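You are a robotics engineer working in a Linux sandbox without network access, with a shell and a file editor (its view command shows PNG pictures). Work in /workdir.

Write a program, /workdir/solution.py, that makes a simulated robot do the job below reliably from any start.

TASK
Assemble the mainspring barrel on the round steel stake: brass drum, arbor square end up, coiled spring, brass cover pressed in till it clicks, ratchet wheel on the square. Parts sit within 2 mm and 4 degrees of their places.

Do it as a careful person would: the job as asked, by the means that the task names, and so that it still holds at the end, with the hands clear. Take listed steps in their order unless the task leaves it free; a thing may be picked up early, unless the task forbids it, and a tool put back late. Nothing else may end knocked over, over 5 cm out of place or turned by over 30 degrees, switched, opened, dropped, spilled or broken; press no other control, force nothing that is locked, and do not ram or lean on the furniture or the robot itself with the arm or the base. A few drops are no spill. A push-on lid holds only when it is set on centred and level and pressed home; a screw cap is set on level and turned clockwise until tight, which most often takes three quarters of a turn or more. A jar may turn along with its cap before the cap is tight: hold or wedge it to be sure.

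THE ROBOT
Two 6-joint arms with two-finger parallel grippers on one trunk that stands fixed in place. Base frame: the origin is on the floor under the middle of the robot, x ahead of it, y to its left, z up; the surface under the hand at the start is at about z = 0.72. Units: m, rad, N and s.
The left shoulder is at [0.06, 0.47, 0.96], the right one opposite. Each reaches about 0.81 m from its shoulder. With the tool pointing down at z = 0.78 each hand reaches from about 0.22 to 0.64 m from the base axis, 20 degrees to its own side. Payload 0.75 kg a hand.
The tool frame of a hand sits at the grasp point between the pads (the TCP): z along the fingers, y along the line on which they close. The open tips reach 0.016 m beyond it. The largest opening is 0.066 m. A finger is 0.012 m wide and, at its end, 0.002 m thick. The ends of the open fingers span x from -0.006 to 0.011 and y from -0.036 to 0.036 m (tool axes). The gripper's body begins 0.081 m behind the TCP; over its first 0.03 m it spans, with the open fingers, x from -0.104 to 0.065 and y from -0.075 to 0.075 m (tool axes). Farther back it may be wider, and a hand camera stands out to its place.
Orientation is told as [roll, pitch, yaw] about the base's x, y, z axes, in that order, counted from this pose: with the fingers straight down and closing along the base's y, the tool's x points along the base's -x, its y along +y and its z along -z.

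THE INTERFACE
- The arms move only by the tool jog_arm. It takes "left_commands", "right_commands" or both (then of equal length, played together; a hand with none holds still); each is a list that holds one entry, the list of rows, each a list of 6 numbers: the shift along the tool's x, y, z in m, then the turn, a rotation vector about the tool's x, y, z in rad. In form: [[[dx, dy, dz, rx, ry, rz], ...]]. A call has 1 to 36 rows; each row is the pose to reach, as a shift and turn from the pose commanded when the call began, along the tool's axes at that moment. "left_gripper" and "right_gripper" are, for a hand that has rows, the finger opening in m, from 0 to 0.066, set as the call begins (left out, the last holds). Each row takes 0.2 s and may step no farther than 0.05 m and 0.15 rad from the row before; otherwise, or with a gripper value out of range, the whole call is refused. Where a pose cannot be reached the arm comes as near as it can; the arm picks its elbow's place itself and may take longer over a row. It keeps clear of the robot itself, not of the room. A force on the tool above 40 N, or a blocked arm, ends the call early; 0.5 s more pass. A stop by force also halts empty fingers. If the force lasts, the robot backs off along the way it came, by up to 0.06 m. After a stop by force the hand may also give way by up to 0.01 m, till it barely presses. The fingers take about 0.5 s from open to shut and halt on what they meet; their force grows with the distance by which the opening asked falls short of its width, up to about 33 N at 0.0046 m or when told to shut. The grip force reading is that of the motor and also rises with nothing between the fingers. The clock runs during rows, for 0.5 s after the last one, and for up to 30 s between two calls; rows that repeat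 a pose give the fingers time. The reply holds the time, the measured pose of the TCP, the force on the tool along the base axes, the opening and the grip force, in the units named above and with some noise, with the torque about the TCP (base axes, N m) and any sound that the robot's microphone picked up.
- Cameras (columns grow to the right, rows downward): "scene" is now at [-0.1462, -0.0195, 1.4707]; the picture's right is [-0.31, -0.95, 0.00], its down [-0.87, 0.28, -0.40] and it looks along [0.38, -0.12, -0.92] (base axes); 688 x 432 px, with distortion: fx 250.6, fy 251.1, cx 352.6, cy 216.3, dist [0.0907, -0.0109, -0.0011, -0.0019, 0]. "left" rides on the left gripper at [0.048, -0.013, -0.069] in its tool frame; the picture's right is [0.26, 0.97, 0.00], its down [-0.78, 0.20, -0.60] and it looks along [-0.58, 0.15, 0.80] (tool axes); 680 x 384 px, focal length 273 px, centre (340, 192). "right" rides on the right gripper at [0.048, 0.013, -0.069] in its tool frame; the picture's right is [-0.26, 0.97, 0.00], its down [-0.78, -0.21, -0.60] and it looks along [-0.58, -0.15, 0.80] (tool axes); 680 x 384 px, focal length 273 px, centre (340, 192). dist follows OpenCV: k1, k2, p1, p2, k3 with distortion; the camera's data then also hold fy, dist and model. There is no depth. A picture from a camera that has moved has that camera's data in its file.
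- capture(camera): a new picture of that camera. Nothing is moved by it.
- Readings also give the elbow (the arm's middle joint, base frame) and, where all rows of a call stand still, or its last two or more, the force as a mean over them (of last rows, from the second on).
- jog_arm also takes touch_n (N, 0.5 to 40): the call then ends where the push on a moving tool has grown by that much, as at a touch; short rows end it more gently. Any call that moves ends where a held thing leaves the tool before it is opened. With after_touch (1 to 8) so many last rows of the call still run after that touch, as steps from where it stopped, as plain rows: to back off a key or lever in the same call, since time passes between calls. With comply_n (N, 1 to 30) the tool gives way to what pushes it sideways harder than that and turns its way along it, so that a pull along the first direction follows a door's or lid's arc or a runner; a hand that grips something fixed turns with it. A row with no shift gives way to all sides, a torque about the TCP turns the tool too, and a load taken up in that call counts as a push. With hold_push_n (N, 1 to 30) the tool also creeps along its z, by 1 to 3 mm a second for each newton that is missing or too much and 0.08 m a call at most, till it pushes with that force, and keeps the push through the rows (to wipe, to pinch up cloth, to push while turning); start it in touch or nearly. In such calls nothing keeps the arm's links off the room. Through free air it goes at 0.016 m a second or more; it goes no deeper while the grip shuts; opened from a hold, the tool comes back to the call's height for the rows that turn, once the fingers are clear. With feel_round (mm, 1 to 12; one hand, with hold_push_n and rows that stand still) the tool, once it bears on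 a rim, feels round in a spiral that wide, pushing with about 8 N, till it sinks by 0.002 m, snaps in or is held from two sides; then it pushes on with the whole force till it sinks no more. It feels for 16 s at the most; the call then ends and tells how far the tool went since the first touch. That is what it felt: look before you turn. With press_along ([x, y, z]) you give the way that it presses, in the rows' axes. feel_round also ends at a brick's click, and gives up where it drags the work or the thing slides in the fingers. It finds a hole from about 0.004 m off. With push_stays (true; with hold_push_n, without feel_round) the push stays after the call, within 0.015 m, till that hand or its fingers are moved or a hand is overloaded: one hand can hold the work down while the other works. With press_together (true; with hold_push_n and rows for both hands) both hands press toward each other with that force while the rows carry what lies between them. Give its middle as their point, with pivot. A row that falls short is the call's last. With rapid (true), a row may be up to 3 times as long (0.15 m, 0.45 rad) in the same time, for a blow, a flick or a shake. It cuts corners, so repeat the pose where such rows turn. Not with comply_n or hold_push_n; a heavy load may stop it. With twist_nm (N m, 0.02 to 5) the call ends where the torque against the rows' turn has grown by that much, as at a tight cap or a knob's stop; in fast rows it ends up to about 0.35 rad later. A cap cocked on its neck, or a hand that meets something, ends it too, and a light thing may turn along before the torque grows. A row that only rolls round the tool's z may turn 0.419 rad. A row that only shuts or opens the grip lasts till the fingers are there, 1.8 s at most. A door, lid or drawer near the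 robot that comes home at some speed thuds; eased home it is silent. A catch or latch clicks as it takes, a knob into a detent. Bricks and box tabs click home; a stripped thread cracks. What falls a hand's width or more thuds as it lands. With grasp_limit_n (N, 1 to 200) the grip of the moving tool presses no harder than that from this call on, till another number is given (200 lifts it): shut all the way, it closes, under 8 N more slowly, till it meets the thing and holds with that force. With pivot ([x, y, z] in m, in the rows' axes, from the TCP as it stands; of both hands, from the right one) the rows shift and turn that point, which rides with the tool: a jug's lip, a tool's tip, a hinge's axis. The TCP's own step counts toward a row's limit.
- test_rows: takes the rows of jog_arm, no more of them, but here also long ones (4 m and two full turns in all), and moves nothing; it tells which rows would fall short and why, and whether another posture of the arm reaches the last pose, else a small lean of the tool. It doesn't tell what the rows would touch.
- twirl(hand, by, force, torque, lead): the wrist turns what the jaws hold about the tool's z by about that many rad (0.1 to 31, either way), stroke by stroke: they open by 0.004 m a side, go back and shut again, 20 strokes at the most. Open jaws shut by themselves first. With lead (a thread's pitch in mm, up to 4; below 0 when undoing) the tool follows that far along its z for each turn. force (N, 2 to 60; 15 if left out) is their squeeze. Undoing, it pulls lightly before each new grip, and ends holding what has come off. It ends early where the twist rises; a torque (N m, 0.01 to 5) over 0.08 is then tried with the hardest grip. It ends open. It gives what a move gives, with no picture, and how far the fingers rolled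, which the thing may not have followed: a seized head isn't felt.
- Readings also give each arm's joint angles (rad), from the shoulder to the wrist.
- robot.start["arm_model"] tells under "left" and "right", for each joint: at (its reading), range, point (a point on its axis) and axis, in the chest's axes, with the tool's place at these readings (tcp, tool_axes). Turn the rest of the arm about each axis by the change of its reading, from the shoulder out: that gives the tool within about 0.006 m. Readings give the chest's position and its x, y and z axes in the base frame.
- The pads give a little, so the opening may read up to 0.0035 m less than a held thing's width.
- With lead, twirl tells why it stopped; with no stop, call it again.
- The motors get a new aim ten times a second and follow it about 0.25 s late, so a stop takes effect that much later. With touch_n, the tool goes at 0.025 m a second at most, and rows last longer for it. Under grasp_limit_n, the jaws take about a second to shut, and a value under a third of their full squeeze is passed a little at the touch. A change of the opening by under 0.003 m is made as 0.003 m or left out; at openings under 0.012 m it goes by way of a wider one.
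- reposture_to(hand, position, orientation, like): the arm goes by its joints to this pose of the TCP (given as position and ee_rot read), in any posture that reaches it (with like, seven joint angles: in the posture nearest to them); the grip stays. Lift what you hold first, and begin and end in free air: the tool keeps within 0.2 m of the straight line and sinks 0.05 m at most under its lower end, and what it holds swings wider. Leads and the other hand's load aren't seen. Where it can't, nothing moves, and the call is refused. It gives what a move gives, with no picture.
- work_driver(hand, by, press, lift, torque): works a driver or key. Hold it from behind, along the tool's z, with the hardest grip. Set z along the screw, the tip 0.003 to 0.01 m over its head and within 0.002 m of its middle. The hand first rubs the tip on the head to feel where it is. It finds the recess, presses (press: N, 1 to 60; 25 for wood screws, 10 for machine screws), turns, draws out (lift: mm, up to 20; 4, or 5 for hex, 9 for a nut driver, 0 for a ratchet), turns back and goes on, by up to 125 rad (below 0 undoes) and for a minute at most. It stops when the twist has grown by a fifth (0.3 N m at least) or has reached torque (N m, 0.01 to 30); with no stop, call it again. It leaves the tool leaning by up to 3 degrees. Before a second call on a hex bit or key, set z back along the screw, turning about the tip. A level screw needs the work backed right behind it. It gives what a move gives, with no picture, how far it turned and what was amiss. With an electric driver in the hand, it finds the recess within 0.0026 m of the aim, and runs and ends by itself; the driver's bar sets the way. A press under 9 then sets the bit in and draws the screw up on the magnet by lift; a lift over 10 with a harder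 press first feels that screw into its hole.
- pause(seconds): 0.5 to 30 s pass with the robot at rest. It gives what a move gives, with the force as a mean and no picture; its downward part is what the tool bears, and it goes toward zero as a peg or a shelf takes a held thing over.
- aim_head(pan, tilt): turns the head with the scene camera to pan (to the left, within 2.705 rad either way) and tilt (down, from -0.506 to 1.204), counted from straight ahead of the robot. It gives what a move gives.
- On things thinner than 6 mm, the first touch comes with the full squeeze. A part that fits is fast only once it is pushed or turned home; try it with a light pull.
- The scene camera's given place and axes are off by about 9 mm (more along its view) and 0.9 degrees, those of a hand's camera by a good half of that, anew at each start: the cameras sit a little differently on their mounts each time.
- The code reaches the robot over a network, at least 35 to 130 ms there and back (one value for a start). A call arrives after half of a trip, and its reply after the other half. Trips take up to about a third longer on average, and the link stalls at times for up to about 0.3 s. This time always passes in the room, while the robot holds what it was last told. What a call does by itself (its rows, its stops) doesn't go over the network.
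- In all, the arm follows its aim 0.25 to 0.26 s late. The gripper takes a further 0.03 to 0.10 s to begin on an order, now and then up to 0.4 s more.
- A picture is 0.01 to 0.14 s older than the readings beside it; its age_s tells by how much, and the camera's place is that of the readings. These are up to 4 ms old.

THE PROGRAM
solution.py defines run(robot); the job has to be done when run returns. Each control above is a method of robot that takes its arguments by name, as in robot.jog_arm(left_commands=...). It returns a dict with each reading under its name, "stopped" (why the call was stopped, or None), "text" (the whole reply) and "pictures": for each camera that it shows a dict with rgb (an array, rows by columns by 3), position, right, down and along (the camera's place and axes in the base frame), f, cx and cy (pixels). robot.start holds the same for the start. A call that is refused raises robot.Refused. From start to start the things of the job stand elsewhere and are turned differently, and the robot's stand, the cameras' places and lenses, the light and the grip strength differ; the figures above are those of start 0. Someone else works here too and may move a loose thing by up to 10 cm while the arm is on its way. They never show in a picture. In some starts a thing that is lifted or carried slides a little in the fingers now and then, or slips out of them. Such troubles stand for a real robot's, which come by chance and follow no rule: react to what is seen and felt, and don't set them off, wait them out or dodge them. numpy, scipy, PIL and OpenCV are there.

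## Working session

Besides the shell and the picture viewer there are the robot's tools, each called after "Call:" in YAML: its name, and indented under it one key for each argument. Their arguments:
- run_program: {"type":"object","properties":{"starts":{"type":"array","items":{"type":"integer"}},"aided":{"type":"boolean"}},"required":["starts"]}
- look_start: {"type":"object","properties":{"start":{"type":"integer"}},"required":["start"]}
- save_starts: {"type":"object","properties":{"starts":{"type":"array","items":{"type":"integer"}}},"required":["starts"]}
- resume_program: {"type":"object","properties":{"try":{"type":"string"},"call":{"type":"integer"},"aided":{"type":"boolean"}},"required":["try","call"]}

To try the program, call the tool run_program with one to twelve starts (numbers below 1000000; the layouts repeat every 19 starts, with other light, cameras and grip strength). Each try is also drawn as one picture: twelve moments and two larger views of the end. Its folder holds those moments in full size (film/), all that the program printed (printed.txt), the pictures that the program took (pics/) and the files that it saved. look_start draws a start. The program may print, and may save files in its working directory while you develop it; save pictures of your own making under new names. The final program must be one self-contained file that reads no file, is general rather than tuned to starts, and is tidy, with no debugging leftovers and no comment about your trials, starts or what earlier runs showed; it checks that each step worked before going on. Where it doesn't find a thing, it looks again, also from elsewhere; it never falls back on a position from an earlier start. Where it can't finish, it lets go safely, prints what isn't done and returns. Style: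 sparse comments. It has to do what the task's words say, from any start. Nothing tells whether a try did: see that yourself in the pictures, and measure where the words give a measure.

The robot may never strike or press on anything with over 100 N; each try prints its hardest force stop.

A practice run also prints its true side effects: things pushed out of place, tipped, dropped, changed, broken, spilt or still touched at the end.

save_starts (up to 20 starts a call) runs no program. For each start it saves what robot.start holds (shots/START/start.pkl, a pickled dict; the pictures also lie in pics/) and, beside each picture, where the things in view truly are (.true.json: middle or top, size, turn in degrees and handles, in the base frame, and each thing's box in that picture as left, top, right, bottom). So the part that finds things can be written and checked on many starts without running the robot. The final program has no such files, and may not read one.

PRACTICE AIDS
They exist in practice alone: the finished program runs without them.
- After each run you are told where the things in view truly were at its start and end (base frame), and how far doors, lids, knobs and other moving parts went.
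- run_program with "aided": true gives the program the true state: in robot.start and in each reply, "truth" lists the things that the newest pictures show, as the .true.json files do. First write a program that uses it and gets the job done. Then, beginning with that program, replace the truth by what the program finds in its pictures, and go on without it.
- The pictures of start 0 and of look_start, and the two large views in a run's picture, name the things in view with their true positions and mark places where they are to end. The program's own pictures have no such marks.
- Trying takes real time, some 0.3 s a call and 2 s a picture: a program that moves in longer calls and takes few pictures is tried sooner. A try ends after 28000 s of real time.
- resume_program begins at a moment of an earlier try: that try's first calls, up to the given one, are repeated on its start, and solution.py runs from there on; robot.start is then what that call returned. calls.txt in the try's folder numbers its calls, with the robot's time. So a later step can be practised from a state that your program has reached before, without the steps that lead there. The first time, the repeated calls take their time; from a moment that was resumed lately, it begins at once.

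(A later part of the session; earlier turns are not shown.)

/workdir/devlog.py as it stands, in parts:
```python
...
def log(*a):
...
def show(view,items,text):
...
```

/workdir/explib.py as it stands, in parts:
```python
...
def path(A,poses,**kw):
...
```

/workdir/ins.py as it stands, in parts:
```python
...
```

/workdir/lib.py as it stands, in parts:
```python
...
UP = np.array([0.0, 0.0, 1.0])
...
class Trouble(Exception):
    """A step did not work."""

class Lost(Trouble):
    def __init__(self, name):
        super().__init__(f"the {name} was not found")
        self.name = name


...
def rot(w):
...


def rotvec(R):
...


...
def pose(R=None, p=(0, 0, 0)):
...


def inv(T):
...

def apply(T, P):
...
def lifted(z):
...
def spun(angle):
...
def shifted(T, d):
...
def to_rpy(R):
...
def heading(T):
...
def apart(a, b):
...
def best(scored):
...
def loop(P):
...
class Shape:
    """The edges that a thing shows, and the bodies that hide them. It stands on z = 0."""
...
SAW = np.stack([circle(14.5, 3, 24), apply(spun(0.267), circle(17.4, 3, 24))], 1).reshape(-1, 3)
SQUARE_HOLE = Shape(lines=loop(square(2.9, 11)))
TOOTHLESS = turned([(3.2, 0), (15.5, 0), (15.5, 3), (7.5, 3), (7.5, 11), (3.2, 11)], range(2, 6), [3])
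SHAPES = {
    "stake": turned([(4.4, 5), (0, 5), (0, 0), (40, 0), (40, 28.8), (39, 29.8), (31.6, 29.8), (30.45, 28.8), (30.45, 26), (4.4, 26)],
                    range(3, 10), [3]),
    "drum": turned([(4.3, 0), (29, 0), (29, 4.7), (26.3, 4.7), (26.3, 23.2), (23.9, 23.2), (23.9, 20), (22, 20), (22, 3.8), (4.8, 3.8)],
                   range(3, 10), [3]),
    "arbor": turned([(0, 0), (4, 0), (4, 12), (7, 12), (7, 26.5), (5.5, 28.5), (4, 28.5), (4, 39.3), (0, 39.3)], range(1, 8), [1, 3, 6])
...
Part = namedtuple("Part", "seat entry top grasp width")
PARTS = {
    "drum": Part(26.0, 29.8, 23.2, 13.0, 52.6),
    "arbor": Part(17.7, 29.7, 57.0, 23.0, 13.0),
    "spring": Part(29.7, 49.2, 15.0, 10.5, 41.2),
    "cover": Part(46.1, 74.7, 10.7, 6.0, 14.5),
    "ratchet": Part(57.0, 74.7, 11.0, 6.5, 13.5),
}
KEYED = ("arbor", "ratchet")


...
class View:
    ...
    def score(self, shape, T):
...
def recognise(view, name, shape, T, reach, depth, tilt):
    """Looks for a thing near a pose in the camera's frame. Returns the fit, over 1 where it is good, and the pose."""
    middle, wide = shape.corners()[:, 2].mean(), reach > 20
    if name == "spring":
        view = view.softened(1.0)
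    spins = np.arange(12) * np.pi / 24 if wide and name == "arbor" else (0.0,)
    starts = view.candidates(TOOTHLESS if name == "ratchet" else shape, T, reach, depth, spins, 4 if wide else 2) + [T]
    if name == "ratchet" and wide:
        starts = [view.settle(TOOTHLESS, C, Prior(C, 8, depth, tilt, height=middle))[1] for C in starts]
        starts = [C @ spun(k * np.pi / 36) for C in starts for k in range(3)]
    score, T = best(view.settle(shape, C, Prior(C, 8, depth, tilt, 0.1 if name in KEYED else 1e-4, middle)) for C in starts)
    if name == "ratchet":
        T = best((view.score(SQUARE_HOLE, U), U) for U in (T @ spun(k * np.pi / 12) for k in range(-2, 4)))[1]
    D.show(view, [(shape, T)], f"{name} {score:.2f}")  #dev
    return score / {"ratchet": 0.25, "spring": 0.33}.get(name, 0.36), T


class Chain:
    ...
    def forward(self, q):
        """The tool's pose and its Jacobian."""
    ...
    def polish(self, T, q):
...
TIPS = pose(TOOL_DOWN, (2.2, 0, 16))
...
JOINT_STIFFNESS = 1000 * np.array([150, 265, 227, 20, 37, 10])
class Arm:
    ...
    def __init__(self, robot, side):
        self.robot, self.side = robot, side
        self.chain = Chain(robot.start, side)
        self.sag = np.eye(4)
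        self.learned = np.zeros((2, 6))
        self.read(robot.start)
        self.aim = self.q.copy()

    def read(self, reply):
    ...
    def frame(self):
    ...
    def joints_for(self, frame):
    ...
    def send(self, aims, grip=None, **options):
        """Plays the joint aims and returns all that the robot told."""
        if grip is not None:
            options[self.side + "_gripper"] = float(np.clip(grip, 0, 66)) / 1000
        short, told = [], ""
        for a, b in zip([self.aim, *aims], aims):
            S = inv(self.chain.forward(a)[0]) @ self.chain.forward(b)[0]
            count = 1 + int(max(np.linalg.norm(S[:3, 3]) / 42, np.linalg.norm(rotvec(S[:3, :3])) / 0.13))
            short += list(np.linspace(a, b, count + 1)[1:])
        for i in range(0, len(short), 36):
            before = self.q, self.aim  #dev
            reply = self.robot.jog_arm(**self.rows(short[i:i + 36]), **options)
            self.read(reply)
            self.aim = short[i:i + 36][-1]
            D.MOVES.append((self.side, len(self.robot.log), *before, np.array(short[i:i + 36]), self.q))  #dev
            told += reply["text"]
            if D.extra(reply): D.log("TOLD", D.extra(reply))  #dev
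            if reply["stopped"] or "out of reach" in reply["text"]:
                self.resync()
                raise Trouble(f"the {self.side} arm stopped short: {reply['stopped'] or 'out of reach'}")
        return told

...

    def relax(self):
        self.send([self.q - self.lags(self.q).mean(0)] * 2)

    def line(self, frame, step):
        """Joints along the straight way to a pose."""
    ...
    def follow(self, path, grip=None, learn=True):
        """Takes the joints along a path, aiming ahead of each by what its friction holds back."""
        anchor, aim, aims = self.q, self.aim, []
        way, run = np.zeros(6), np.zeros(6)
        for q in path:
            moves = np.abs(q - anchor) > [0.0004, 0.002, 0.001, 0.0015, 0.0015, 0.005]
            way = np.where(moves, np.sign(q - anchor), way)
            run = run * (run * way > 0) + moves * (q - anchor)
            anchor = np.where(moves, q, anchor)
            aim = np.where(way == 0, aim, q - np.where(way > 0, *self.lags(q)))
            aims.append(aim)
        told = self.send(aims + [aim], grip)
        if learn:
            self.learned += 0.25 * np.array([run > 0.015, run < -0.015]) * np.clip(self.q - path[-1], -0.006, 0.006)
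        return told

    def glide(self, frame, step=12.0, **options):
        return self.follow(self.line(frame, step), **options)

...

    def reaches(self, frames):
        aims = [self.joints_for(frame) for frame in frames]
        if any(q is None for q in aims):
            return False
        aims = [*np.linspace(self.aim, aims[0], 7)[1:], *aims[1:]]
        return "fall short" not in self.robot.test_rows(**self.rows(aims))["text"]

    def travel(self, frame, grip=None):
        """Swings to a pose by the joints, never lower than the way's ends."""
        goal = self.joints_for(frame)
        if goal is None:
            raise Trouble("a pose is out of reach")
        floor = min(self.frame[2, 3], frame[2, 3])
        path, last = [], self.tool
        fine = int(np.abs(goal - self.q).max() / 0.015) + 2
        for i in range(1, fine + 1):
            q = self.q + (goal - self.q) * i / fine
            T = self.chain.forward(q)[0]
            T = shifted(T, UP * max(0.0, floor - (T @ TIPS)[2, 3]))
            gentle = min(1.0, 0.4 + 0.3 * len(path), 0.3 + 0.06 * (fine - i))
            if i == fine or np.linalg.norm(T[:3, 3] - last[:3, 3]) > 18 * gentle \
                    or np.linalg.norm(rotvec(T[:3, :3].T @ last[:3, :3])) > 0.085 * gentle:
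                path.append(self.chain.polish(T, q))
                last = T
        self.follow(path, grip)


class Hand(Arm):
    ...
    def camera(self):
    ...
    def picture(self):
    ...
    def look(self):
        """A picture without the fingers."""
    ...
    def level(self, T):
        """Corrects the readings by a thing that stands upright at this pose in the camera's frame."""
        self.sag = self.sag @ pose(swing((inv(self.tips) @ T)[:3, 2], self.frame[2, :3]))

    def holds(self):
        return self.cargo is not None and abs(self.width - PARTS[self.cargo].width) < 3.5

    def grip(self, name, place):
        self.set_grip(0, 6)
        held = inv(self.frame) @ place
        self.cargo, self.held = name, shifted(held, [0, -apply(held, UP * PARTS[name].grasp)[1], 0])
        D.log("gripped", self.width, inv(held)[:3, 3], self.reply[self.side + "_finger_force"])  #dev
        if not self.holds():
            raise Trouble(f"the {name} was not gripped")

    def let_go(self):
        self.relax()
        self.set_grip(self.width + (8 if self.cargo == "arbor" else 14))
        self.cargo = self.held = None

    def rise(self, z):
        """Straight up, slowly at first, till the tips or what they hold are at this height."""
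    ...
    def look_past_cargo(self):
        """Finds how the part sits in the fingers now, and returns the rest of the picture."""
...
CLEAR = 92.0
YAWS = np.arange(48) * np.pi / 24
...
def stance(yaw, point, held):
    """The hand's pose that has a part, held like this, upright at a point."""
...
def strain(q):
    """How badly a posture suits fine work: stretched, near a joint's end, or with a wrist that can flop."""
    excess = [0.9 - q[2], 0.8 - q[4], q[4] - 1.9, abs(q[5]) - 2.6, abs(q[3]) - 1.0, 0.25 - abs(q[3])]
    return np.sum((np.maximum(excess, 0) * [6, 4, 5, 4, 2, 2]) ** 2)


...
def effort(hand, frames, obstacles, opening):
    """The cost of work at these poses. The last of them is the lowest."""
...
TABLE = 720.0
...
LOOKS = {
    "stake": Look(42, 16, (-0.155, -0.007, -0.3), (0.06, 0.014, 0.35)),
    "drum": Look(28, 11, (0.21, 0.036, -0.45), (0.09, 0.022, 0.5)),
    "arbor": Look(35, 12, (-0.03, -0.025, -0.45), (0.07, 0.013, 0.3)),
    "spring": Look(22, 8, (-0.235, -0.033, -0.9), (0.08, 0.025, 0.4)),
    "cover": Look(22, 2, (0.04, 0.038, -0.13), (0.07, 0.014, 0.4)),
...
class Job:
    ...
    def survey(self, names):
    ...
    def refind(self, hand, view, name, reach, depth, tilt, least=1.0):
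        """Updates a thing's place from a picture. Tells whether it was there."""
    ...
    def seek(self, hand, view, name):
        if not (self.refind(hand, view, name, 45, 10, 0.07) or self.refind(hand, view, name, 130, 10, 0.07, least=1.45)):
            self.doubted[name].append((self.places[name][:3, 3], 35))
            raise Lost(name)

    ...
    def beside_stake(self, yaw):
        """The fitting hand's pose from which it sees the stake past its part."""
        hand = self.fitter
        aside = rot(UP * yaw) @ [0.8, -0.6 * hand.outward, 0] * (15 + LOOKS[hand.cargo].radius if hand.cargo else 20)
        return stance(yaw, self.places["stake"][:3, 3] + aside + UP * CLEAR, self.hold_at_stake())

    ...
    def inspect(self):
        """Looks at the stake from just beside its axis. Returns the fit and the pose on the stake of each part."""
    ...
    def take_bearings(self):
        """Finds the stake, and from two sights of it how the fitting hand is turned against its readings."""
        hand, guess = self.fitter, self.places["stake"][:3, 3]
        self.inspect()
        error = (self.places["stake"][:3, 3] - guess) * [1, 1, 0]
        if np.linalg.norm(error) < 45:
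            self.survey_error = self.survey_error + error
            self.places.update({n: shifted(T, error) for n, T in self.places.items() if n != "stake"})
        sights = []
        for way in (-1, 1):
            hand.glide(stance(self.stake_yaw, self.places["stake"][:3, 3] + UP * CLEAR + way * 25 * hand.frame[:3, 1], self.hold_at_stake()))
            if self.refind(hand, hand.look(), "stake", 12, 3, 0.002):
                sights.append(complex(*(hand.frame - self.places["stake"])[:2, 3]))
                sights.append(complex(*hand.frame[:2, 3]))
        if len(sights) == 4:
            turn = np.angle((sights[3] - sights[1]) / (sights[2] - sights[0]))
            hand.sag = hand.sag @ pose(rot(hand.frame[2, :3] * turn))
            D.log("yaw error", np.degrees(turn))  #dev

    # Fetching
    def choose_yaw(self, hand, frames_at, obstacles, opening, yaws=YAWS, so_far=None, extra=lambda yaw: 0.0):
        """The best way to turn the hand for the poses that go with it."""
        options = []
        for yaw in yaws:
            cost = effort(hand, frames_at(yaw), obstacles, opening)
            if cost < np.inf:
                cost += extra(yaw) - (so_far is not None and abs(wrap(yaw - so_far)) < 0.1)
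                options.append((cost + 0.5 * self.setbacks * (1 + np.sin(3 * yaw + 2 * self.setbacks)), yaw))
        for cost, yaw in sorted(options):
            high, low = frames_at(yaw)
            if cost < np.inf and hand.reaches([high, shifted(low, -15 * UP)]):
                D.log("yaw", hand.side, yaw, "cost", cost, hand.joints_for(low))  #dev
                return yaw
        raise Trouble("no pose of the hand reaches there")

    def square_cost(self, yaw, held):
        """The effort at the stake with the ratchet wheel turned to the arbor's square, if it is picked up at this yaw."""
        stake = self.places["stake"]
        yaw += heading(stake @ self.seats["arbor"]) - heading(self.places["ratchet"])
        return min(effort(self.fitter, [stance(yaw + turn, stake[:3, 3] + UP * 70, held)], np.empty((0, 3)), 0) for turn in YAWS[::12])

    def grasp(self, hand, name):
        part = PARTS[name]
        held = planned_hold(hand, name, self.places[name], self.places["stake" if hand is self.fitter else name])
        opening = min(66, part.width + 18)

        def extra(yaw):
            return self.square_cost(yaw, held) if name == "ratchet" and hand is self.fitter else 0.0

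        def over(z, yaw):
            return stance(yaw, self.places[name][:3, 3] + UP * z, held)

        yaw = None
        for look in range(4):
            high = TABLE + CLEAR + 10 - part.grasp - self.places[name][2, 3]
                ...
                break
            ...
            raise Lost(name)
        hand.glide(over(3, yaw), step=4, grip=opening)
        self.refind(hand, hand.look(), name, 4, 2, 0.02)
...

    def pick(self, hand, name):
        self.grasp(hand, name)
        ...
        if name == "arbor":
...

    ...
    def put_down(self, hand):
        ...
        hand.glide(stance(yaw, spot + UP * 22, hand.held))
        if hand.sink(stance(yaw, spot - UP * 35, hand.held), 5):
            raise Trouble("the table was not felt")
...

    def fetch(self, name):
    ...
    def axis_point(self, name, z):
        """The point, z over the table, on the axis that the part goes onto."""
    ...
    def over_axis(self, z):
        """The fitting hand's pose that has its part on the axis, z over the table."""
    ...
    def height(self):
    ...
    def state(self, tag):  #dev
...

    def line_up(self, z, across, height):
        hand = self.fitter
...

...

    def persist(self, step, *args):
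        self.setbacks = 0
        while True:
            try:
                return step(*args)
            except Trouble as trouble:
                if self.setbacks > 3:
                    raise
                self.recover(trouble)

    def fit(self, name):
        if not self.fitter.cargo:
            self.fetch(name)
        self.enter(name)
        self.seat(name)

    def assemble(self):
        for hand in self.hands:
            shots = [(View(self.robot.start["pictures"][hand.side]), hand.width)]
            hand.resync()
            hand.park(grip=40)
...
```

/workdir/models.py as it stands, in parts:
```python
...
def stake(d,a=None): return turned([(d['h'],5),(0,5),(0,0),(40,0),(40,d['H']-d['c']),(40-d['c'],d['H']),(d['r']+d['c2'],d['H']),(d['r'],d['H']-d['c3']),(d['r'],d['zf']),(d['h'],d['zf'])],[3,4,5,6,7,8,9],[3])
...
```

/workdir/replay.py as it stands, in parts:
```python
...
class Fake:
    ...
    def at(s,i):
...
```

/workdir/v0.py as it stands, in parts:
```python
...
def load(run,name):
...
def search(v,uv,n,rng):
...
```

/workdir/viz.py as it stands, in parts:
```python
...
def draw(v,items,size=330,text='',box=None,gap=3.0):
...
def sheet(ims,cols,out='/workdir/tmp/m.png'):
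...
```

```bash
cd /workdir && python3 - <<'EOF'
import pickle,numpy as np,glob
for f in sorted(glob.glob('runs/01[1-7]*/rec.pkl')):
    R=pickle.load(open(f,'rb'))
    for i,(n,kw,r,t) in enumerate(R['log']):
        if 'left the tool' in r['text']:
            print(f)
            for j in range(i-2,i+2):
                n,kw,r,t=R['log'][j]
                rows=len(kw['left_commands'][0]) if 'left_commands' in kw else 0
                print('  ',j+1,n,rows,r.get('time_s'),r.get('left_position'),r.get('left_gripper_width'),r.get('left_finger_force'),[l for l in r['text'].split('\n') if 'heard' in l])
EOF
grep -h "gripped\|held spring" runs/017_start{2,5,7,1,3}/log.txt | grep "gripped [34]\|held spring" | awk '{print $1,$2,$3,$4,$5,$6,$7,$8}' | grep gripped
```

```text
runs/012_start7/rec.pkl
   102 jog_arm 6 136.2 [0.2967, -0.1111, 0.7534] 0.0412 26.4 []
   103 jog_arm 8 138.5 [0.2955, -0.109, 0.7696] 0.0412 25.6 []
   104 jog_arm 8 141.5 [0.295, -0.1093, 0.8468] 0.0 18.8 []
   105 reposture_to 0 142.4 [0.2933, -0.1063, 0.8505] 0.0 18.8 []
runs/012_start7/rec.pkl
   133 jog_arm 2 196.5 [0.3022, -0.1062, 0.7549] 0.0589 0.1 []
   134 jog_arm 6 198.6 [0.3018, -0.1063, 0.7531] 0.0409 25.8 []
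   135 jog_arm 9 200.1 [0.2908, -0.1104, 0.7608] 0.0 19.5 []
   136 reposture_to 0 201.2 [0.2896, -0.1077, 0.7595] 0.0 19.1 []
runs/017_start2/rec.pkl
   105 jog_arm 6 136.8 [0.4239, -0.0748, 0.738] 0.0399 33.6 []
   106 jog_arm 7 138.8 [0.4231, -0.0733, 0.7534] 0.0399 33.1 []
   107 jog_arm 10 141.0 [0.4222, -0.0714, 0.7987] 0.0 25.5 []
   108 reposture_to 0 141.8 [0.4199, -0.068, 0.7967] 0.0 25.7 []
runs/017_start5/rec.pkl
   157 jog_arm 6 240.5 [0.3747, 0.1609, 0.75] 0.0413 33.1 []
   158 jog_arm 7 242.4 [0.3745, 0.16, 0.7677] 0.0422 0.0 []
   159 jog_arm 8 243.5 [0.3747, 0.16, 0.7705] 0.0 16.2 []
   160 reposture_to 0 244.3 [0.3718, 0.1639, 0.7709] 0.0 16.7 []
105 gripped 39.90 [-0.1 -0.2 9.7] 33.60 
122 gripped 39.90 [0.7 -1.1 10.5] 32.80 
157 gripped 41.30 [-0.2 0.3 10.6] 33.10 
174 gripped 41.30 [-0.2 -0.3 9.8] 32.70 
115 gripped 41.20 [1.0 -0.1 10.3] 26.40 
115 gripped 40.30 [0.9 -0.1 11.1] 27.90 
149 gripped 39.90 [0.1 -0.1 11.2] 27.50 
120 gripped 40.50 [-0.0 -0.7 10.9] 32.80 
```

```bash
cd /workdir && cat > slides.py <<'EOF'
import sys,re,glob
for f in sorted(sum([glob.glob(f'runs/{p}*/log.txt') for p in sys.argv[1:]],[])):
    out=[]; z=None
    for l in open(f):
        w=l.split()
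        if len(w)>2 and w[1]=='gripped' and '[' in l: z=float(re.search(r'([-0-9.]+)\]',l).group(1)); c=int(w[0])
        elif len(w)>2 and w[1]=='held':
            z2=float(re.search(r'([-0-9.]+)\]',l).group(1))
            if abs(z2-z)>1.4: out.append(f'{w[2]} +{int(w[0])-c} {z}->{z2}')
            z=z2
        elif 'TOLD' in l and 'left the tool' in l: out.append(f'OUT +{int(w[0])-c}')
    print(f.split('/')[1],out)
EOF
python3 slides.py 011 012 013 014 015 017
```

```text
Traceback (most recent call last):
  File "/workdir/slides.py", line 9, in <module>
    if abs(z2-z)>1.4: out.append(f'{w[2]} +{int(w[0])-c} {z}->{z2}')
           ~~^~
TypeError: unsupported operand type(s) for -: 'float' and 'NoneType'
```

```bash
cd /workdir && sed -i 's/if abs(z2-z)>1.4/if z and abs(z2-z)>1.4/' slides.py && python3 slides.py 012 013 014 015 017
```

```text
012_start16 ['spring +3 10.9->13.5']
012_start7 ['OUT +2', 'OUT +1']
013_start0 []
013_start16 []
014_start0 ['spring +8 10.3->11.9']
014_start16 ['spring +10 10.7->8.6']
014_start9 []
015_start1 []
015_start10 []
015_start16 []
015_start5 ['drum +3 13.6->15.3']
017_start1 []
017_start10 ['arbor +39 22.4->24.2', 'arbor +42 24.2->21.3', 'spring +3 12.7->14.1', 'spring +42 8.2->10.3']
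017_start2 ['OUT +2', 'cover +3 5.6->8.3']
017_start3 ['drum +3 12.9->14.4', 'spring +3 10.9->12.6', 'spring +10 12.7->11.0']
017_start5 ['drum +21 13.0->15.7', 'drum +34 15.8->18.1', 'OUT +2']
017_start7 ['spring +8 11.4->9.2']
```

```bash
cd /workdir && cat > tmp/t5.py <<'EOF'
import sys; sys.path.insert(0,'/workdir')
from replay import *
ims=[]
for run,i,p,sag in [('017_start7',202,[248.2,-34.5,720],[5.1,3.1,-1.2]),('017_start7',211,[250.1,-34.4,720],[5.1,3.1,-1.2]),('017_start7',217,[473.3,322.1,720],[5.1,3.1,-1.2]),('017_start5',243,[499.5,-20.8,720],[5,-3,2]),('017_start3',230,[446,-73,720],[0,0,0])]:
    F=Fake(run); h,view=F.at(i); h.sag=pose(rot(np.radians(sag)))
    T0=inv(h.camera)@pose(p=p)
    for tilt,depth in ((0.07,10),(0.1,15)):
        fit,T=recognise(view,'ratchet',SHAPES['ratchet'],T0,45,depth,tilt)
        print(run,i,round(fit,2),'toothless',round(view.score(TOOTHLESS,T),2),'hole',round(view.score(SQUARE_HOLE,T),2),'saw',round(view.score(Shape(lines=loop(SAW)),T),2),(h.camera@T)[:3,3],np.degrees((h.camera@T)[:2,2]))
    ims.append(draw(view,[(SHAPES['ratchet'],T)],200,str(i)))
sheet(ims,5,'tmp/s.png')
EOF
python3 tmp/t5.py
```

```text
017_start7 202 0.81 toothless 0.33 hole 0.6 saw 0.13 [252.97 -33.62 727.93] [ 7.84 -1.41]
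017_start7 202 0.84 toothless 0.32 hole 0.61 saw 0.14 [253.01 -33.48 726.45] [ 7.98 -1.75]
017_start7 211 0.97 toothless 0.29 hole 0.63 saw 0.19 [252.99 -36.44 720.68] [8.51 0.52]
017_start7 211 0.88 toothless 0.23 hole 0.57 saw 0.16 [252.87 -36.16 716.81] [ 8.63 -0.44]
017_start7 217 0.39 toothless 0.05 hole 0.24 saw 0.07 [472.52 316.3  713.51] [-4.06 -2.2 ]
017_start7 217 0.41 toothless 0.11 hole 0.11 saw 0.08 [472.47 321.72 706.76] [-4.26 -0.77]
017_start5 243 1.27 toothless 0.35 hole 0.64 saw 0.25 [507.15 -13.16 719.32] [ 2.86 -4.  ]
017_start5 243 1.29 toothless 0.35 hole 0.64 saw 0.26 [507.17 -13.18 718.87] [ 2.74 -3.95]
017_start3 230 1.47 toothless 0.41 hole 0.76 saw 0.27 [461.68 -65.91 715.07] [-2.38 -0.65]
017_start3 230 1.47 toothless 0.41 hole 0.76 saw 0.27 [461.69 -65.92 715.08] [-2.45 -0.63]
```

View /workdir/tmp/s.png

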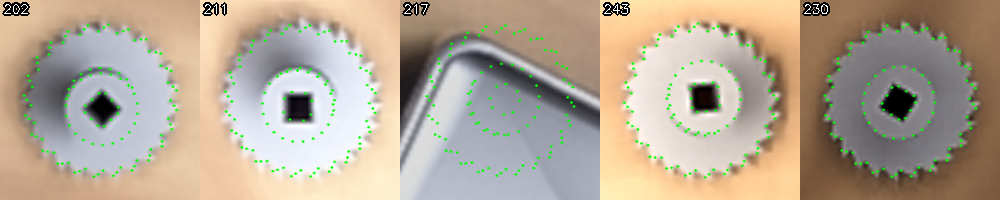

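```bash
cd /workdir && python3 - <<'EOF'
s=open('src/b3_view.py').read()
old=s[s.index('    if name == "ratchet":\n        T = best('):]
s=s.replace(old,'''    if name == "ratchet":
        hole, T = best((view.score(SQUARE_HOLE, U), U) for U in (T @ spun(k * np.pi / 12) for k in range(-2, 4)))
        score += hole
    D.show(view, [(shape, T)], f"{name} {score:.2f}")  #dev
    return score / {"ratchet": 0.65, "spring": 0.33}.get(name, 0.36), T
''')
open('src/b3_view.py','w').write(s)

s=open('src/b2_parts.py').read()
s=s.replace('Part(29.7, 49.2, 15.0, 10.5, 41.2)','Part(29.7, 49.2, 15.0, 10.0, 41.2)').replace('10.7, 6.0, 14.5','10.7, 5.0, 14.5').replace('11.0, 6.5, 13.5','11.0, 5.3, 13.5')
s=s.replace('KEYED = ("arbor", "ratchet")','KEYED = ("arbor", "ratchet")\nHUBBED = ("cover", "ratchet")')
open('src/b2_parts.py','w').write(s)

s=open('src/f_plan.py').read()
s=s.replace("abs(q[5]) - 2.6","abs(q[5]) - 2.5").replace("[6, 4, 5, 4, 2, 2]","[6, 4, 5, 6, 2, 2]")
open('src/f_plan.py','w').write(s)

s=open('src/d_arm.py').read()
s=s.replace('''        self.sag = np.eye(4)
''','''        self.sag, self.sags = np.eye(4), []
        self.astray, self.snapped = True, False
''')
s=s.replace('''        """Plays the joint aims and returns all that the robot told."""
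''','')
s=s.replace('short, told = [], ""','short = []')
old=s[s.index('            told += reply["text"]'):s.index('    def relax(self):')]
s=s.replace(old,'''            self.snapped |= "snap" in reply["text"] or "click" in reply["text"]
            if D.extra(reply): D.log("TOLD", D.extra(reply))  #dev
            if reply["stopped"] or "out of reach" in reply["text"]:
                self.aim, self.astray = self.q, True
                raise Trouble(f"the {self.side} arm stopped short: {reply['stopped'] or 'out of reach'}")

    def resync(self):
        """Where the commanded pose is not known, rises a little to one that is."""
        if self.astray:
            T = shifted(self.tool, 15 * UP)
            self.read(self.robot.reposture_to(hand=self.side, position=(T[:3, 3] / 1000).tolist(), orientation=to_rpy(T[:3, :3])))
            self.aim, self.astray = self.chain.polish(T, self.q), False

    def set_grip(self, width, rows=4):
        self.send([self.aim] * rows, width)

''')
s=s.replace("        told = self.send(aims + [aim], grip)\n","        self.send(aims + [aim], grip)\n").replace("-0.006, 0.006)\n        return told\n","-0.006, 0.006)\n")
old=s[s.index('    def glide('):s.index('    def reaches(')]
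s=s.replace(old,'''    def glide(self, frame, step=12.0, grip=None):
        self.follow(self.line(frame, step), grip)

    def levers(self, point):
        """How a point of the hand moves and turns with each joint."""
        T, J = self.chain.forward(self.q)
        return np.vstack([J[:3] + np.cross(J[3:].T, apply(self.frame, point) - T[:3, 3]).T, J[3:]])

    def lean_on(self, force, point):
        """The change of aim that adds this force at a point of the hand."""
        return self.levers(point)[:3].T @ force / JOINT_STIFFNESS

    def sink(self, frame, point=(0, 0, 0), give=5.5):
        """Takes a point of the hand down to its place in a pose, the elbow still. Tells whether it got there unhindered."""
        goal, now = apply(frame, point), apply(self.frame, point)
        z, stalls = now[2], 0
        while now[2] > goal[2] + 1.2 and stalls < 3:
            z = max(goal[2], min(z, now[2]) - 3.6, now[2] - give)
            miss = np.r_[goal[:2] - now[:2], z - now[2], 40 * rotvec(frame[:3, :3] @ self.frame[:3, :3].T)]
            step = np.linalg.lstsq(self.levers(point) * np.outer([1, 1, 1, 40, 40, 40], [1, 1, 0, 1, 1, 1]), miss, rcond=None)[0]
            step[1] = max(step[1], 0.0025)
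            self.follow([self.q + step * s for s in (0.33, 0.67, 1)], learn=False)
            before, now = now, apply(self.frame, point)
            stalls = stalls + 1 if before[2] - now[2] < 0.7 else 0
            D.log("  sink", now - goal, "lag", 1000 * (self.q - self.aim))  #dev
        return stalls < 3

    def sidestep(self, goal, point):
        """The steps of two joints that bring a point of the hand over a place."""
        J, step = self.levers(point)[:2], np.zeros(6)
        pair = [0, max((3, 4), key=lambda j: abs(np.linalg.det(J[:, [0, j]])))]
        step[pair] = np.linalg.solve(J[:, pair], (goal - apply(self.frame, point))[:2])
        return step

    def trim(self, floor, point, within):
        """Brings a point of the hand straight over a place by the readings."""
        push = np.zeros(6)
        for _ in range(6):
            now, J = apply(self.frame, point), self.levers(point)[:3]
            D.log("  trim", now - floor, "lag", 1000 * (self.q - self.aim))  #dev
            step = self.sidestep(floor, point)
            if now[2] + J[2] @ step < floor[2]:
                step[1] = (floor[2] + 2 - now[2] - J[2] @ step) / J[2, 1]
            elif apart(floor, now) < within:
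                return
            step *= np.abs(step) * np.linalg.norm(J, axis=0) > 0.5 * within
            push *= np.sign(push) == np.sign(step)
            before = self.q
            self.send([np.where(step == 0, self.aim, self.q + step + push - np.where(step > 0, *self.lags(self.q)))] * 2)
            stuck = (self.q - before) * np.sign(step) < 0.4 * np.abs(step)
            push = stuck * (push + np.sign(step) * [0.001, 0.004, 0, 0.002, 0.0025, 0])
        D.log("  trim end", apply(self.frame, point) - floor)  #dev

    def stir(self, goal, point, force):
        """Bears down lightly and wobbles a point of the hand about a place."""
        lags = self.lags(self.q)
        middle = self.q + self.sidestep(goal, point) - lags.mean(0)
        middle[1] = self.q[1] - lags[0, 1] + self.lean_on(-4 * UP, point)[1]
        sizes = [min(force, 0.4 * i, 0.6 * (34 - i)) for i in range(35)]
        self.send([middle + self.lean_on(rot(UP * 0.6 * i)[0] * size, point) * [1, 0, 0, 1, 1, 0] for i, size in enumerate(sizes)])

''')
old=s[s.index('    def travel('):s.index('        path, last = [], self.tool')]
s=s.replace(old,'''    def travel(self, frame, grip=None):
        """Swings to a pose by the joints, over the way's lower end."""
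        goal = self.joints_for(frame)
        if goal is not None and self.sags:
            self.sag = best((-np.linalg.norm(q - goal), sag) for q, sag in self.sags[::-1])[1]
            goal = self.joints_for(frame)
        if goal is None:
            raise Trouble("a pose is out of reach")
        floor = min(self.frame[2, 3], frame[2, 3])
        arch = min(15, 0.15 * apart(self.frame[:3, 3], frame[:3, 3]))
''')
s=s.replace("UP * max(0.0, floor - (T @ TIPS)[2, 3]))","UP * max(0.0, floor + arch * np.sin(np.pi * i / fine) ** 0.5 - (T @ TIPS)[2, 3]))")
s=s.replace("arch * np.sin(np.pi * i / fine) ** 0.5","arch * min(1, 4 * i / fine, 4 - 4 * i / fine)")
open('src/d_arm.py','w').write(s)

s=open('src/e_hand.py').read()
s=s.replace('''self.frame[2, :3]))

    def holds''','''self.frame[2, :3]))
        self.sags = [(q, sag) for q, sag in self.sags if np.linalg.norm(q - self.q) > 0.3] + [(self.q, self.sag)]

    def holds''')
s=s.replace('''        self.set_grip(0, 6)
''','''        self.relax()
        self.set_grip(0, 6)
''')
s=s.replace('''self.set_grip(self.width + (8 if self.cargo == "arbor" else 14))''','''self.set_grip(max(self.width, PARTS[self.cargo].width) + (8 if self.cargo == "arbor" else 14))''')
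open('src/e_hand.py','w').write(s)

s=open('src/h_job.py').read()
s=s.replace('''            hand.sag = hand.sag @ pose(rot(hand.frame[2, :3] * turn))
''','''            hand.sag = hand.sag @ pose(rot(hand.frame[2, :3] * turn))
            hand.sags = [(hand.q, hand.sag)]
''')
s=s.replace('''"stake", 12, 3, 0.002):''','''"stake", 12, 3, 0.02):''')
s=s.replace('''* (15 + LOOKS[hand.cargo].radius if hand.cargo else 20)''','''* (18 + LOOKS[hand.cargo].radius + 8 * (self.setbacks % 3) if hand.cargo else 20)''')
s=s.replace('''        return min(effort(self.fitter, [stance(yaw + turn, stake[:3, 3] + UP * 70, held)], np.empty((0, 3)), 0) for turn in YAWS[::12])''',
'''        return min(effort(self.fitter, [stance(yaw + turn, stake[:3, 3] + UP * z, held) for z in (CLEAR, 57)], np.empty((0, 3)), 0)
                   for turn in YAWS[::12])''')
s=s.replace('''        opening = min(66, part.width + 18)
''','''        opening = {"cover": 27, "ratchet": 23}.get(name, min(66, part.width + 18))
''')
old=s[s.index('        hand.glide(over(3, yaw), step=4'):s.index('    def pick(')]
s=s.replace(old,'''        # On a hub the finger tips go down till they rest on the disc.
        hover, end = (10, -6) if name in HUBBED else (7, 0)
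        for _ in range(3):
            hand.glide(over(hover, yaw), 4, opening)
            if not self.refind(hand, hand.look(), name, 4, 2, 0.02):
                raise Lost(name)
            hand.trim(over(hover - 4, yaw)[:3, 3], (0, 0, 0), 1.5)
            hand.sink(over(end, yaw), give=4.5)
            miss = (hand.frame - over(0, yaw))[:3, 3]
            D.log("grasp miss", miss)  #dev
            if apart(miss, (0, 0)) < 3 and abs(miss[2]) < 2.8:
                return hand.grip(name, self.places[name])
        raise Trouble(f"the fingers did not get to the {name}")

''')
s=s.replace("if hand.sink(stance(yaw, spot - UP * 35, hand.held), 5):","if hand.sink(stance(yaw, spot - UP * 35, hand.held), hand.held[:3, 3]):")
old=s[s.index('    def line_up('):s.index('    def persist(')]
s=s.replace(old,'''    def line_up(self, z, within, offset=np.zeros(3)):
        """Has the part hover on the axis, clear of a height."""
        hand = self.fitter
        hand.glide(self.over_axis(z + 5), step=4)
        if not self.refind(hand, hand.look_past_cargo(), "stake", 6, 1, 0.002, least=0.8):
            raise Trouble("the stake was not seen past the part")
        hand.trim(self.axis_point(hand.cargo, z + 1) + offset, hand.held[:3, 3], within)

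    def enter(self, name):
        hand, part = self.fitter, PARTS[name]
        self.inspect()
        if name == "spring":
            self.line_up(PARTS["arbor"].seat + PARTS["arbor"].top, 1.5)
        elif part.entry < 70:
            hand.glide(self.over_axis(CLEAR - 20))
        for attempt in range(5):
            offset = rot(UP * 2.1 * attempt)[0] * 0.7 * (attempt > 1)
            self.line_up(part.entry, 0.5, offset)
            hand.picture()  #dev
            for force in (0, 1.5, 2.5, 3.5):
                if force:
                    hand.stir(self.axis_point(name, 0) + offset, hand.held[:3, 3], force)
                hand.sink(shifted(self.over_axis(part.entry - 8), offset), hand.held[:3, 3])
                self.state("stirred" if force else "down")  #dev
                if self.height() < part.entry - (5 if name == "spring" else 2.5):
                    return
        raise Misfit(f"the {name} did not go in")

    def press(self):
        hand = self.fitter
        for _ in range(11):
            if hand.snapped:
                return
            step = hand.lean_on(-2.5 * UP, hand.held[:3, 3])
            hand.send([hand.aim + step * s for s in (0.33, 0.67, 1)])
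            self.state("press")  #dev

    def seat(self, name):
        hand, part = self.fitter, PARTS[name]
        hand.snapped = False
        for force in (0, 1.5, 2.5):
            if force:
                hand.stir(self.axis_point(name, 0), hand.held[:3, 3], force)
            hand.sink(self.over_axis(40 if name == "spring" else part.seat - 5), hand.held[:3, 3])
            self.state("end")  #dev
            if name == "spring" or self.height() < part.seat + (4.5 if name == "cover" else 2.5):
                break
        if name == "cover":
            self.press()
        self.seats[name] = spun(heading(inv(self.places["stake"]) @ hand.frame @ hand.held)) @ lifted(part.seat)
        del self.places[name]
        hand.let_go()
        hand.rise(TABLE + CLEAR)

    def check(self, name):
        """Looks whether a part sits in its place; if not, it counts as loose again."""
        part = PARTS[name]
        for _ in range(2):
            fit, S = self.inspect()[name]
            slack = {"spring": 11, "cover": 4 if self.fitter.snapped else 1}.get(name, 2.5)
            if fit > 1 and apart(S[:3, 3], (0, 0)) < (4 if name == "spring" else 2) and S[2, 3] < part.seat + slack:
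                return
        del self.seats[name]
        self.places[name] = self.places["stake"] @ (S if fit > 1 else lifted(part.entry))
        raise Trouble(f"the {name} is not in its place")

    def recover(self, trouble):
        D.log("TROUBLE", repr(trouble))  #dev
        print("trouble:", str(trouble)[:70])  #dev
        for hand in self.hands:
            if hand.cargo and not hand.holds():
                name = hand.cargo
                self.places[name] = pose(p=np.r_[(hand.frame @ hand.held)[:2, 3], self.places[name][2, 3]])
                hand.let_go()
            hand.resync()
            hand.rise(TABLE + CLEAR)
        if isinstance(trouble, Lost):
            self.survey([trouble.name])
        if isinstance(trouble, Misfit) and self.fitter.cargo not in (None, "arbor"):
            self.put_down(self.fitter)

''')
old=s[s.index('    def persist('):s.index('    def assemble(')]
s=s.replace(old,'''    def persist(self, step, *args):
        trouble = None
        for self.setbacks in range(9):
            try:
                if trouble:
                    self.recover(trouble)
                return step(*args)
            except (Trouble, self.robot.Refused) as new:
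                trouble = new
        raise trouble

    def fit(self, name):
        if name not in self.seats:
            if not self.fitter.cargo:
                self.fetch(name)
            self.enter(name)
            self.seat(name)
        self.check(name)

''')
s=s.replace('raise Trouble("no pose of the hand reaches there")','raise Misfit("no pose of the hand reaches there")')
s=s.replace('''            self.doubted[name].append((self.places[name][:3, 3], 35))''','''            self.doubted[name] = self.doubted[name][-2:] + [(self.places[name][:3, 3], 35)]''')
open('src/h_job.py','w').write(s)

s=open('src/a_base.py').read()
s=s.replace('''class Lost(Trouble):''','''class Misfit(Trouble):
    """The part has to be taken hold of anew."""


class Lost(Trouble):''')
open('src/a_base.py','w').write(s)
EOF
python3 build.py && python3 -c "import lib" && python3 -m pyflakes lib.py 2>/dev/null | head; sed -i 's/elif part and .stirred. in l: out\[part\]+=.s./elif part and "stirred" in l: out[part]+="s"/' ins.py
```

```text
(no output)
```

Call:
run_program:
  starts: [5,10,7,6]
  aided: true

```text
start 5: the program ran to its end; ended at 337 s after 264 calls; force stops 0; side effects: none; picture: runs/019_start5/film.png
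truly, at the start (base frame, m): toothed barrel drum middle [0.572, 0.211, 0.731], turned -91.0 degrees; barrel arbor middle [0.474, 0.266, 0.758], turned -71.0 degrees; coiled mainspring middle [0.371, 0.166, 0.727], turned 38.0 degrees; ratchet wheel middle [0.505, -0.018, 0.726], turned -178.0 degrees; barrel cover middle [0.412, -0.05, 0.725], turned -31.0 degrees; arbor block middle [0.474, 0.266, 0.731], turned -71.0 degrees; round steel stake middle [0.52, 0.1, 0.735], turned -90.0 degrees; solder reel middle [0.645, 0.205, 0.732], turned 90.0 degrees
truly, at the end (base frame, m): toothed barrel drum middle [0.522, 0.097, 0.757], turned -102.0 degrees; barrel arbor middle [0.522, 0.097, 0.766], turned -101.0 degrees; ratchet wheel middle [0.522, 0.097, 0.783], turned -100.0 degrees; barrel cover middle [0.522, 0.097, 0.772], turned 0.0 degrees; tub lid middle [0.638, -0.625, 0.756], turned 90.0 degrees; black screw tub middle [0.638, -0.625, 0.739], turned 90.0 degrees; arbor block middle [0.474, 0.265, 0.731], turned -71.0 degrees; steel parts tray middle [0.66, 0.325, 0.729], turned 92.0 degrees
truly, parts that move: socket switch turns from -12 (shut) to 12 (open) degrees: -12 at the start, -12 to -12 on the way, -12 at the end; lighter button slides from 0 (shut) to 4 (open) mm: -0 at the start, -0 to -0 on the way, -0 at the end; red power button slides from 0 (shut) to 3 (open) mm: -0 at the start, -0 to -0 on the way, -0 at the end
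trouble: the left arm stopped short: stopped in row 5 (left hand): the held thi

start 10: the program ran to its end; ended at 492 s after 331 calls; force stops 0; side effects: wb ratchet is still touched; picture: runs/019_start10/film.png
truly, at the start (base frame, m): toothed barrel drum middle [0.499, 0.107, 0.731], turned 75.0 degrees; barrel arbor middle [0.412, 0.192, 0.758], turned -80.0 degrees; coiled mainspring middle [0.48, -0.199, 0.727], turned 126.0 degrees; ratchet wheel middle [0.452, -0.096, 0.726], turned -6.0 degrees; barrel cover middle [0.573, -0.094, 0.725], turned 116.0 degrees; arbor block middle [0.412, 0.192, 0.731], turned -80.0 degrees; round steel stake middle [0.52, 0.0, 0.735], turned -90.0 degrees
truly, at the end (base frame, m): toothed barrel drum middle [0.52, 0.002, 0.757], turned 112.0 degrees; ratchet wheel middle [0.418, 0.026, 0.813], turned -44.0 degrees; barrel cover middle [0.52, 0.002, 0.772], turned 108.0 degrees; round steel stake middle [0.521, 0.001, 0.735], turned -90.0 degrees; arbor block middle [0.412, 0.192, 0.731], turned -80.0 degrees; solder reel middle [0.645, 0.105, 0.732], turned 90.0 degrees; socket switch middle [0.678, -0.016, 0.751], turned to -12.0 degrees (shut -12.0, open 12.0); steel parts tray middle [0.66, 0.225, 0.729], turned 92.0 degrees; soldering iron rest middle [0.77, 0.13, 0.736], turned 90.0 degrees; tub lid middle [0.638, -0.725, 0.756], turned 90.0 degrees; black screw tub middle [0.638, -0.725, 0.739], turned 90.0 degrees
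truly, parts that move: socket switch turns from -12 (shut) to 12 (open) degrees: -12 at the start, -12 to -12 on the way, -12 at the end; lighter button slides from 0 (shut) to 4 (open) mm: -0 at the start, -0 to -0 on the way, -0 at the end; red power button slides from 0 (shut) to 3 (open) mm: -0 at the start, -0 to -0 on the way, -0 at the end; meter dial turns from 0 (shut) to -100 (open) degrees: -0 at the start, -0 to -0 on the way, -0 at the end
trouble: no pose of the hand reaches there
EXC TypeError("'NoneType' object is not subscriptable")

start 7: the program ran to its end; ended at 440 s after 316 calls; force stops 0; side effects: none; picture: runs/019_start7/film.png
truly, at the start (base frame, m): toothed barrel drum middle [0.319, 0.261, 0.731], turned -142.0 degrees; barrel arbor middle [0.256, 0.385, 0.758], turned -90.0 degrees; coiled mainspring middle [0.29, -0.115, 0.727], turned -94.0 degrees; ratchet wheel middle [0.265, -0.03, 0.726], turned -122.0 degrees; barrel cover middle [0.279, 0.064, 0.725], turned 12.0 degrees; steel parts tray middle [0.51, 0.375, 0.729], turned 92.0 degrees; arbor block middle [0.256, 0.385, 0.731], turned -90.0 degrees; solder reel middle [0.495, 0.255, 0.732], turned 90.0 degrees; round steel stake middle [0.37, 0.15, 0.735], turned -90.0 degrees; soldering iron rest middle [0.62, 0.28, 0.736], turned 90.0 degrees; socket switch middle [0.528, 0.134, 0.751], turned to -12.0 degrees (shut -12.0, open 12.0)
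truly, at the end (base frame, m): 
truly, parts that move: socket switch turns from -12 (shut) to 12 (open) degrees: -12 at the start, -12 to -12 on the way, -12 at the end; lighter button slides from 0 (shut) to 4 (open) mm: -0 at the start, -0 to -0 on the way, -0 at the end
trouble: the ratchet is not in its place
trouble: the ratchet was not found
trouble: the ratchet was not found
trouble: the ratchet was not found
trouble: the ratchet was not found
trouble: the ratchet was not found
trouble: the ratchet was not found
trouble: the ratchet was not found
EXC Misfit('no pose of the hand reaches there')

start 6: the program ran to its end; ended at 656 s after 416 calls; force stops 0; side effects: wb ratchet is still touched; picture: runs/019_start6/film.png
truly, at the start (base frame, m): toothed barrel drum middle [0.532, -0.175, 0.731], turned -22.0 degrees; barrel arbor middle [0.52, 0.19, 0.758], turned -85.0 degrees; coiled mainspring middle [0.437, 0.216, 0.727], turned -9.0 degrees; ratchet wheel middle [0.413, -0.259, 0.726], turned -69.0 degrees; barrel cover middle [0.429, -0.117, 0.725], turned -88.0 degrees; round steel stake middle [0.52, 0.0, 0.735], turned -90.0 degrees; arbor block middle [0.52, 0.19, 0.731], turned -85.0 degrees; socket switch middle [0.678, -0.015, 0.751], turned to -12.0 degrees (shut -12.0, open 12.0)
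truly, at the end (base frame, m): toothed barrel drum middle [0.52, -0.001, 0.757], turned -82.0 degrees; ratchet wheel middle [0.418, 0.025, 0.819], turned -153.0 degrees; barrel cover middle [0.52, -0.001, 0.772], turned -89.0 degrees; round steel stake middle [0.52, -0.001, 0.735], turned -90.0 degrees; arbor block middle [0.519, 0.19, 0.731], turned -85.0 degrees; solder reel middle [0.645, 0.105, 0.732], turned 90.0 degrees; socket switch middle [0.678, -0.015, 0.751], turned to -12.0 degrees (shut -12.0, open 12.0); steel parts tray middle [0.66, 0.225, 0.729], turned 92.0 degrees; soldering iron rest middle [0.77, 0.13, 0.736], turned 90.0 degrees; tub lid middle [0.638, -0.725, 0.756], turned 90.0 degrees; black screw tub middle [0.638, -0.725, 0.739], turned 90.0 degrees
truly, parts that move: socket switch turns from -12 (shut) to 12 (open) degrees: -12 at the start, -12 to -12 on the way, -12 at the end; red power button slides from 0 (shut) to 3 (open) mm: -0 at the start, -0 to -0 on the way, -0 at the end
trouble: the stake was not seen past the part
trouble: the cover was not found
trouble: the left arm stopped short: stopped in row 6 (left hand): the held thi
trouble: the left arm stopped short: stopped in row 8 (left hand): the held thi
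trouble: the ratchet was not found
trouble: the ratchet was not found
trouble: the ratchet was not found
trouble: the ratchet was not found
trouble: no pose of the hand reaches there
EXC TypeError("'NoneType' object is not subscriptable")
```

```bash
cd /workdir && ls && wc -l src/*.py && cat lg.sh && ls runs 2>/dev/null | tail; ls -d try* 2>/dev/null | tail -20
```

```text
__pycache__
build.py
crop.py
data.py
dev.py
devlog.py
dims.py
exp.py
explib.py
ins.py
layouts.txt
lg.sh
lib.py
m2.py
meas.py
models.py
mont.py
mv.py
pics
plot.py
replay.py
runs
scenes.py
shots
slides.py
solution.py
src
start0
surv.py
tmp
tsurv.py
v0.py
viz.py
zoom.py
  107 src/a_base.py
   93 src/b1_shape.py
   54 src/b2_parts.py
  219 src/b3_view.py
   65 src/c_kin.py
  191 src/d_arm.py
   81 src/e_hand.py
   37 src/f_plan.py
   63 src/g_survey.py
  377 src/h_job.py
 1287 total
#!/bin/bash
# lg.sh run [from-pattern] : condensed log
grep -v "  trim \[\|  sink" /workdir/runs/$1/log.txt | sed -n "/${2:-.}/,\$p" | grep -v "^ *File\|^    \|Traceback\|^$" | cut -c1-${3:-170}
017_start10
017_start2
017_start3
017_start5
017_start7
018_start10
019_start10
019_start5
019_start6
019_start7
```

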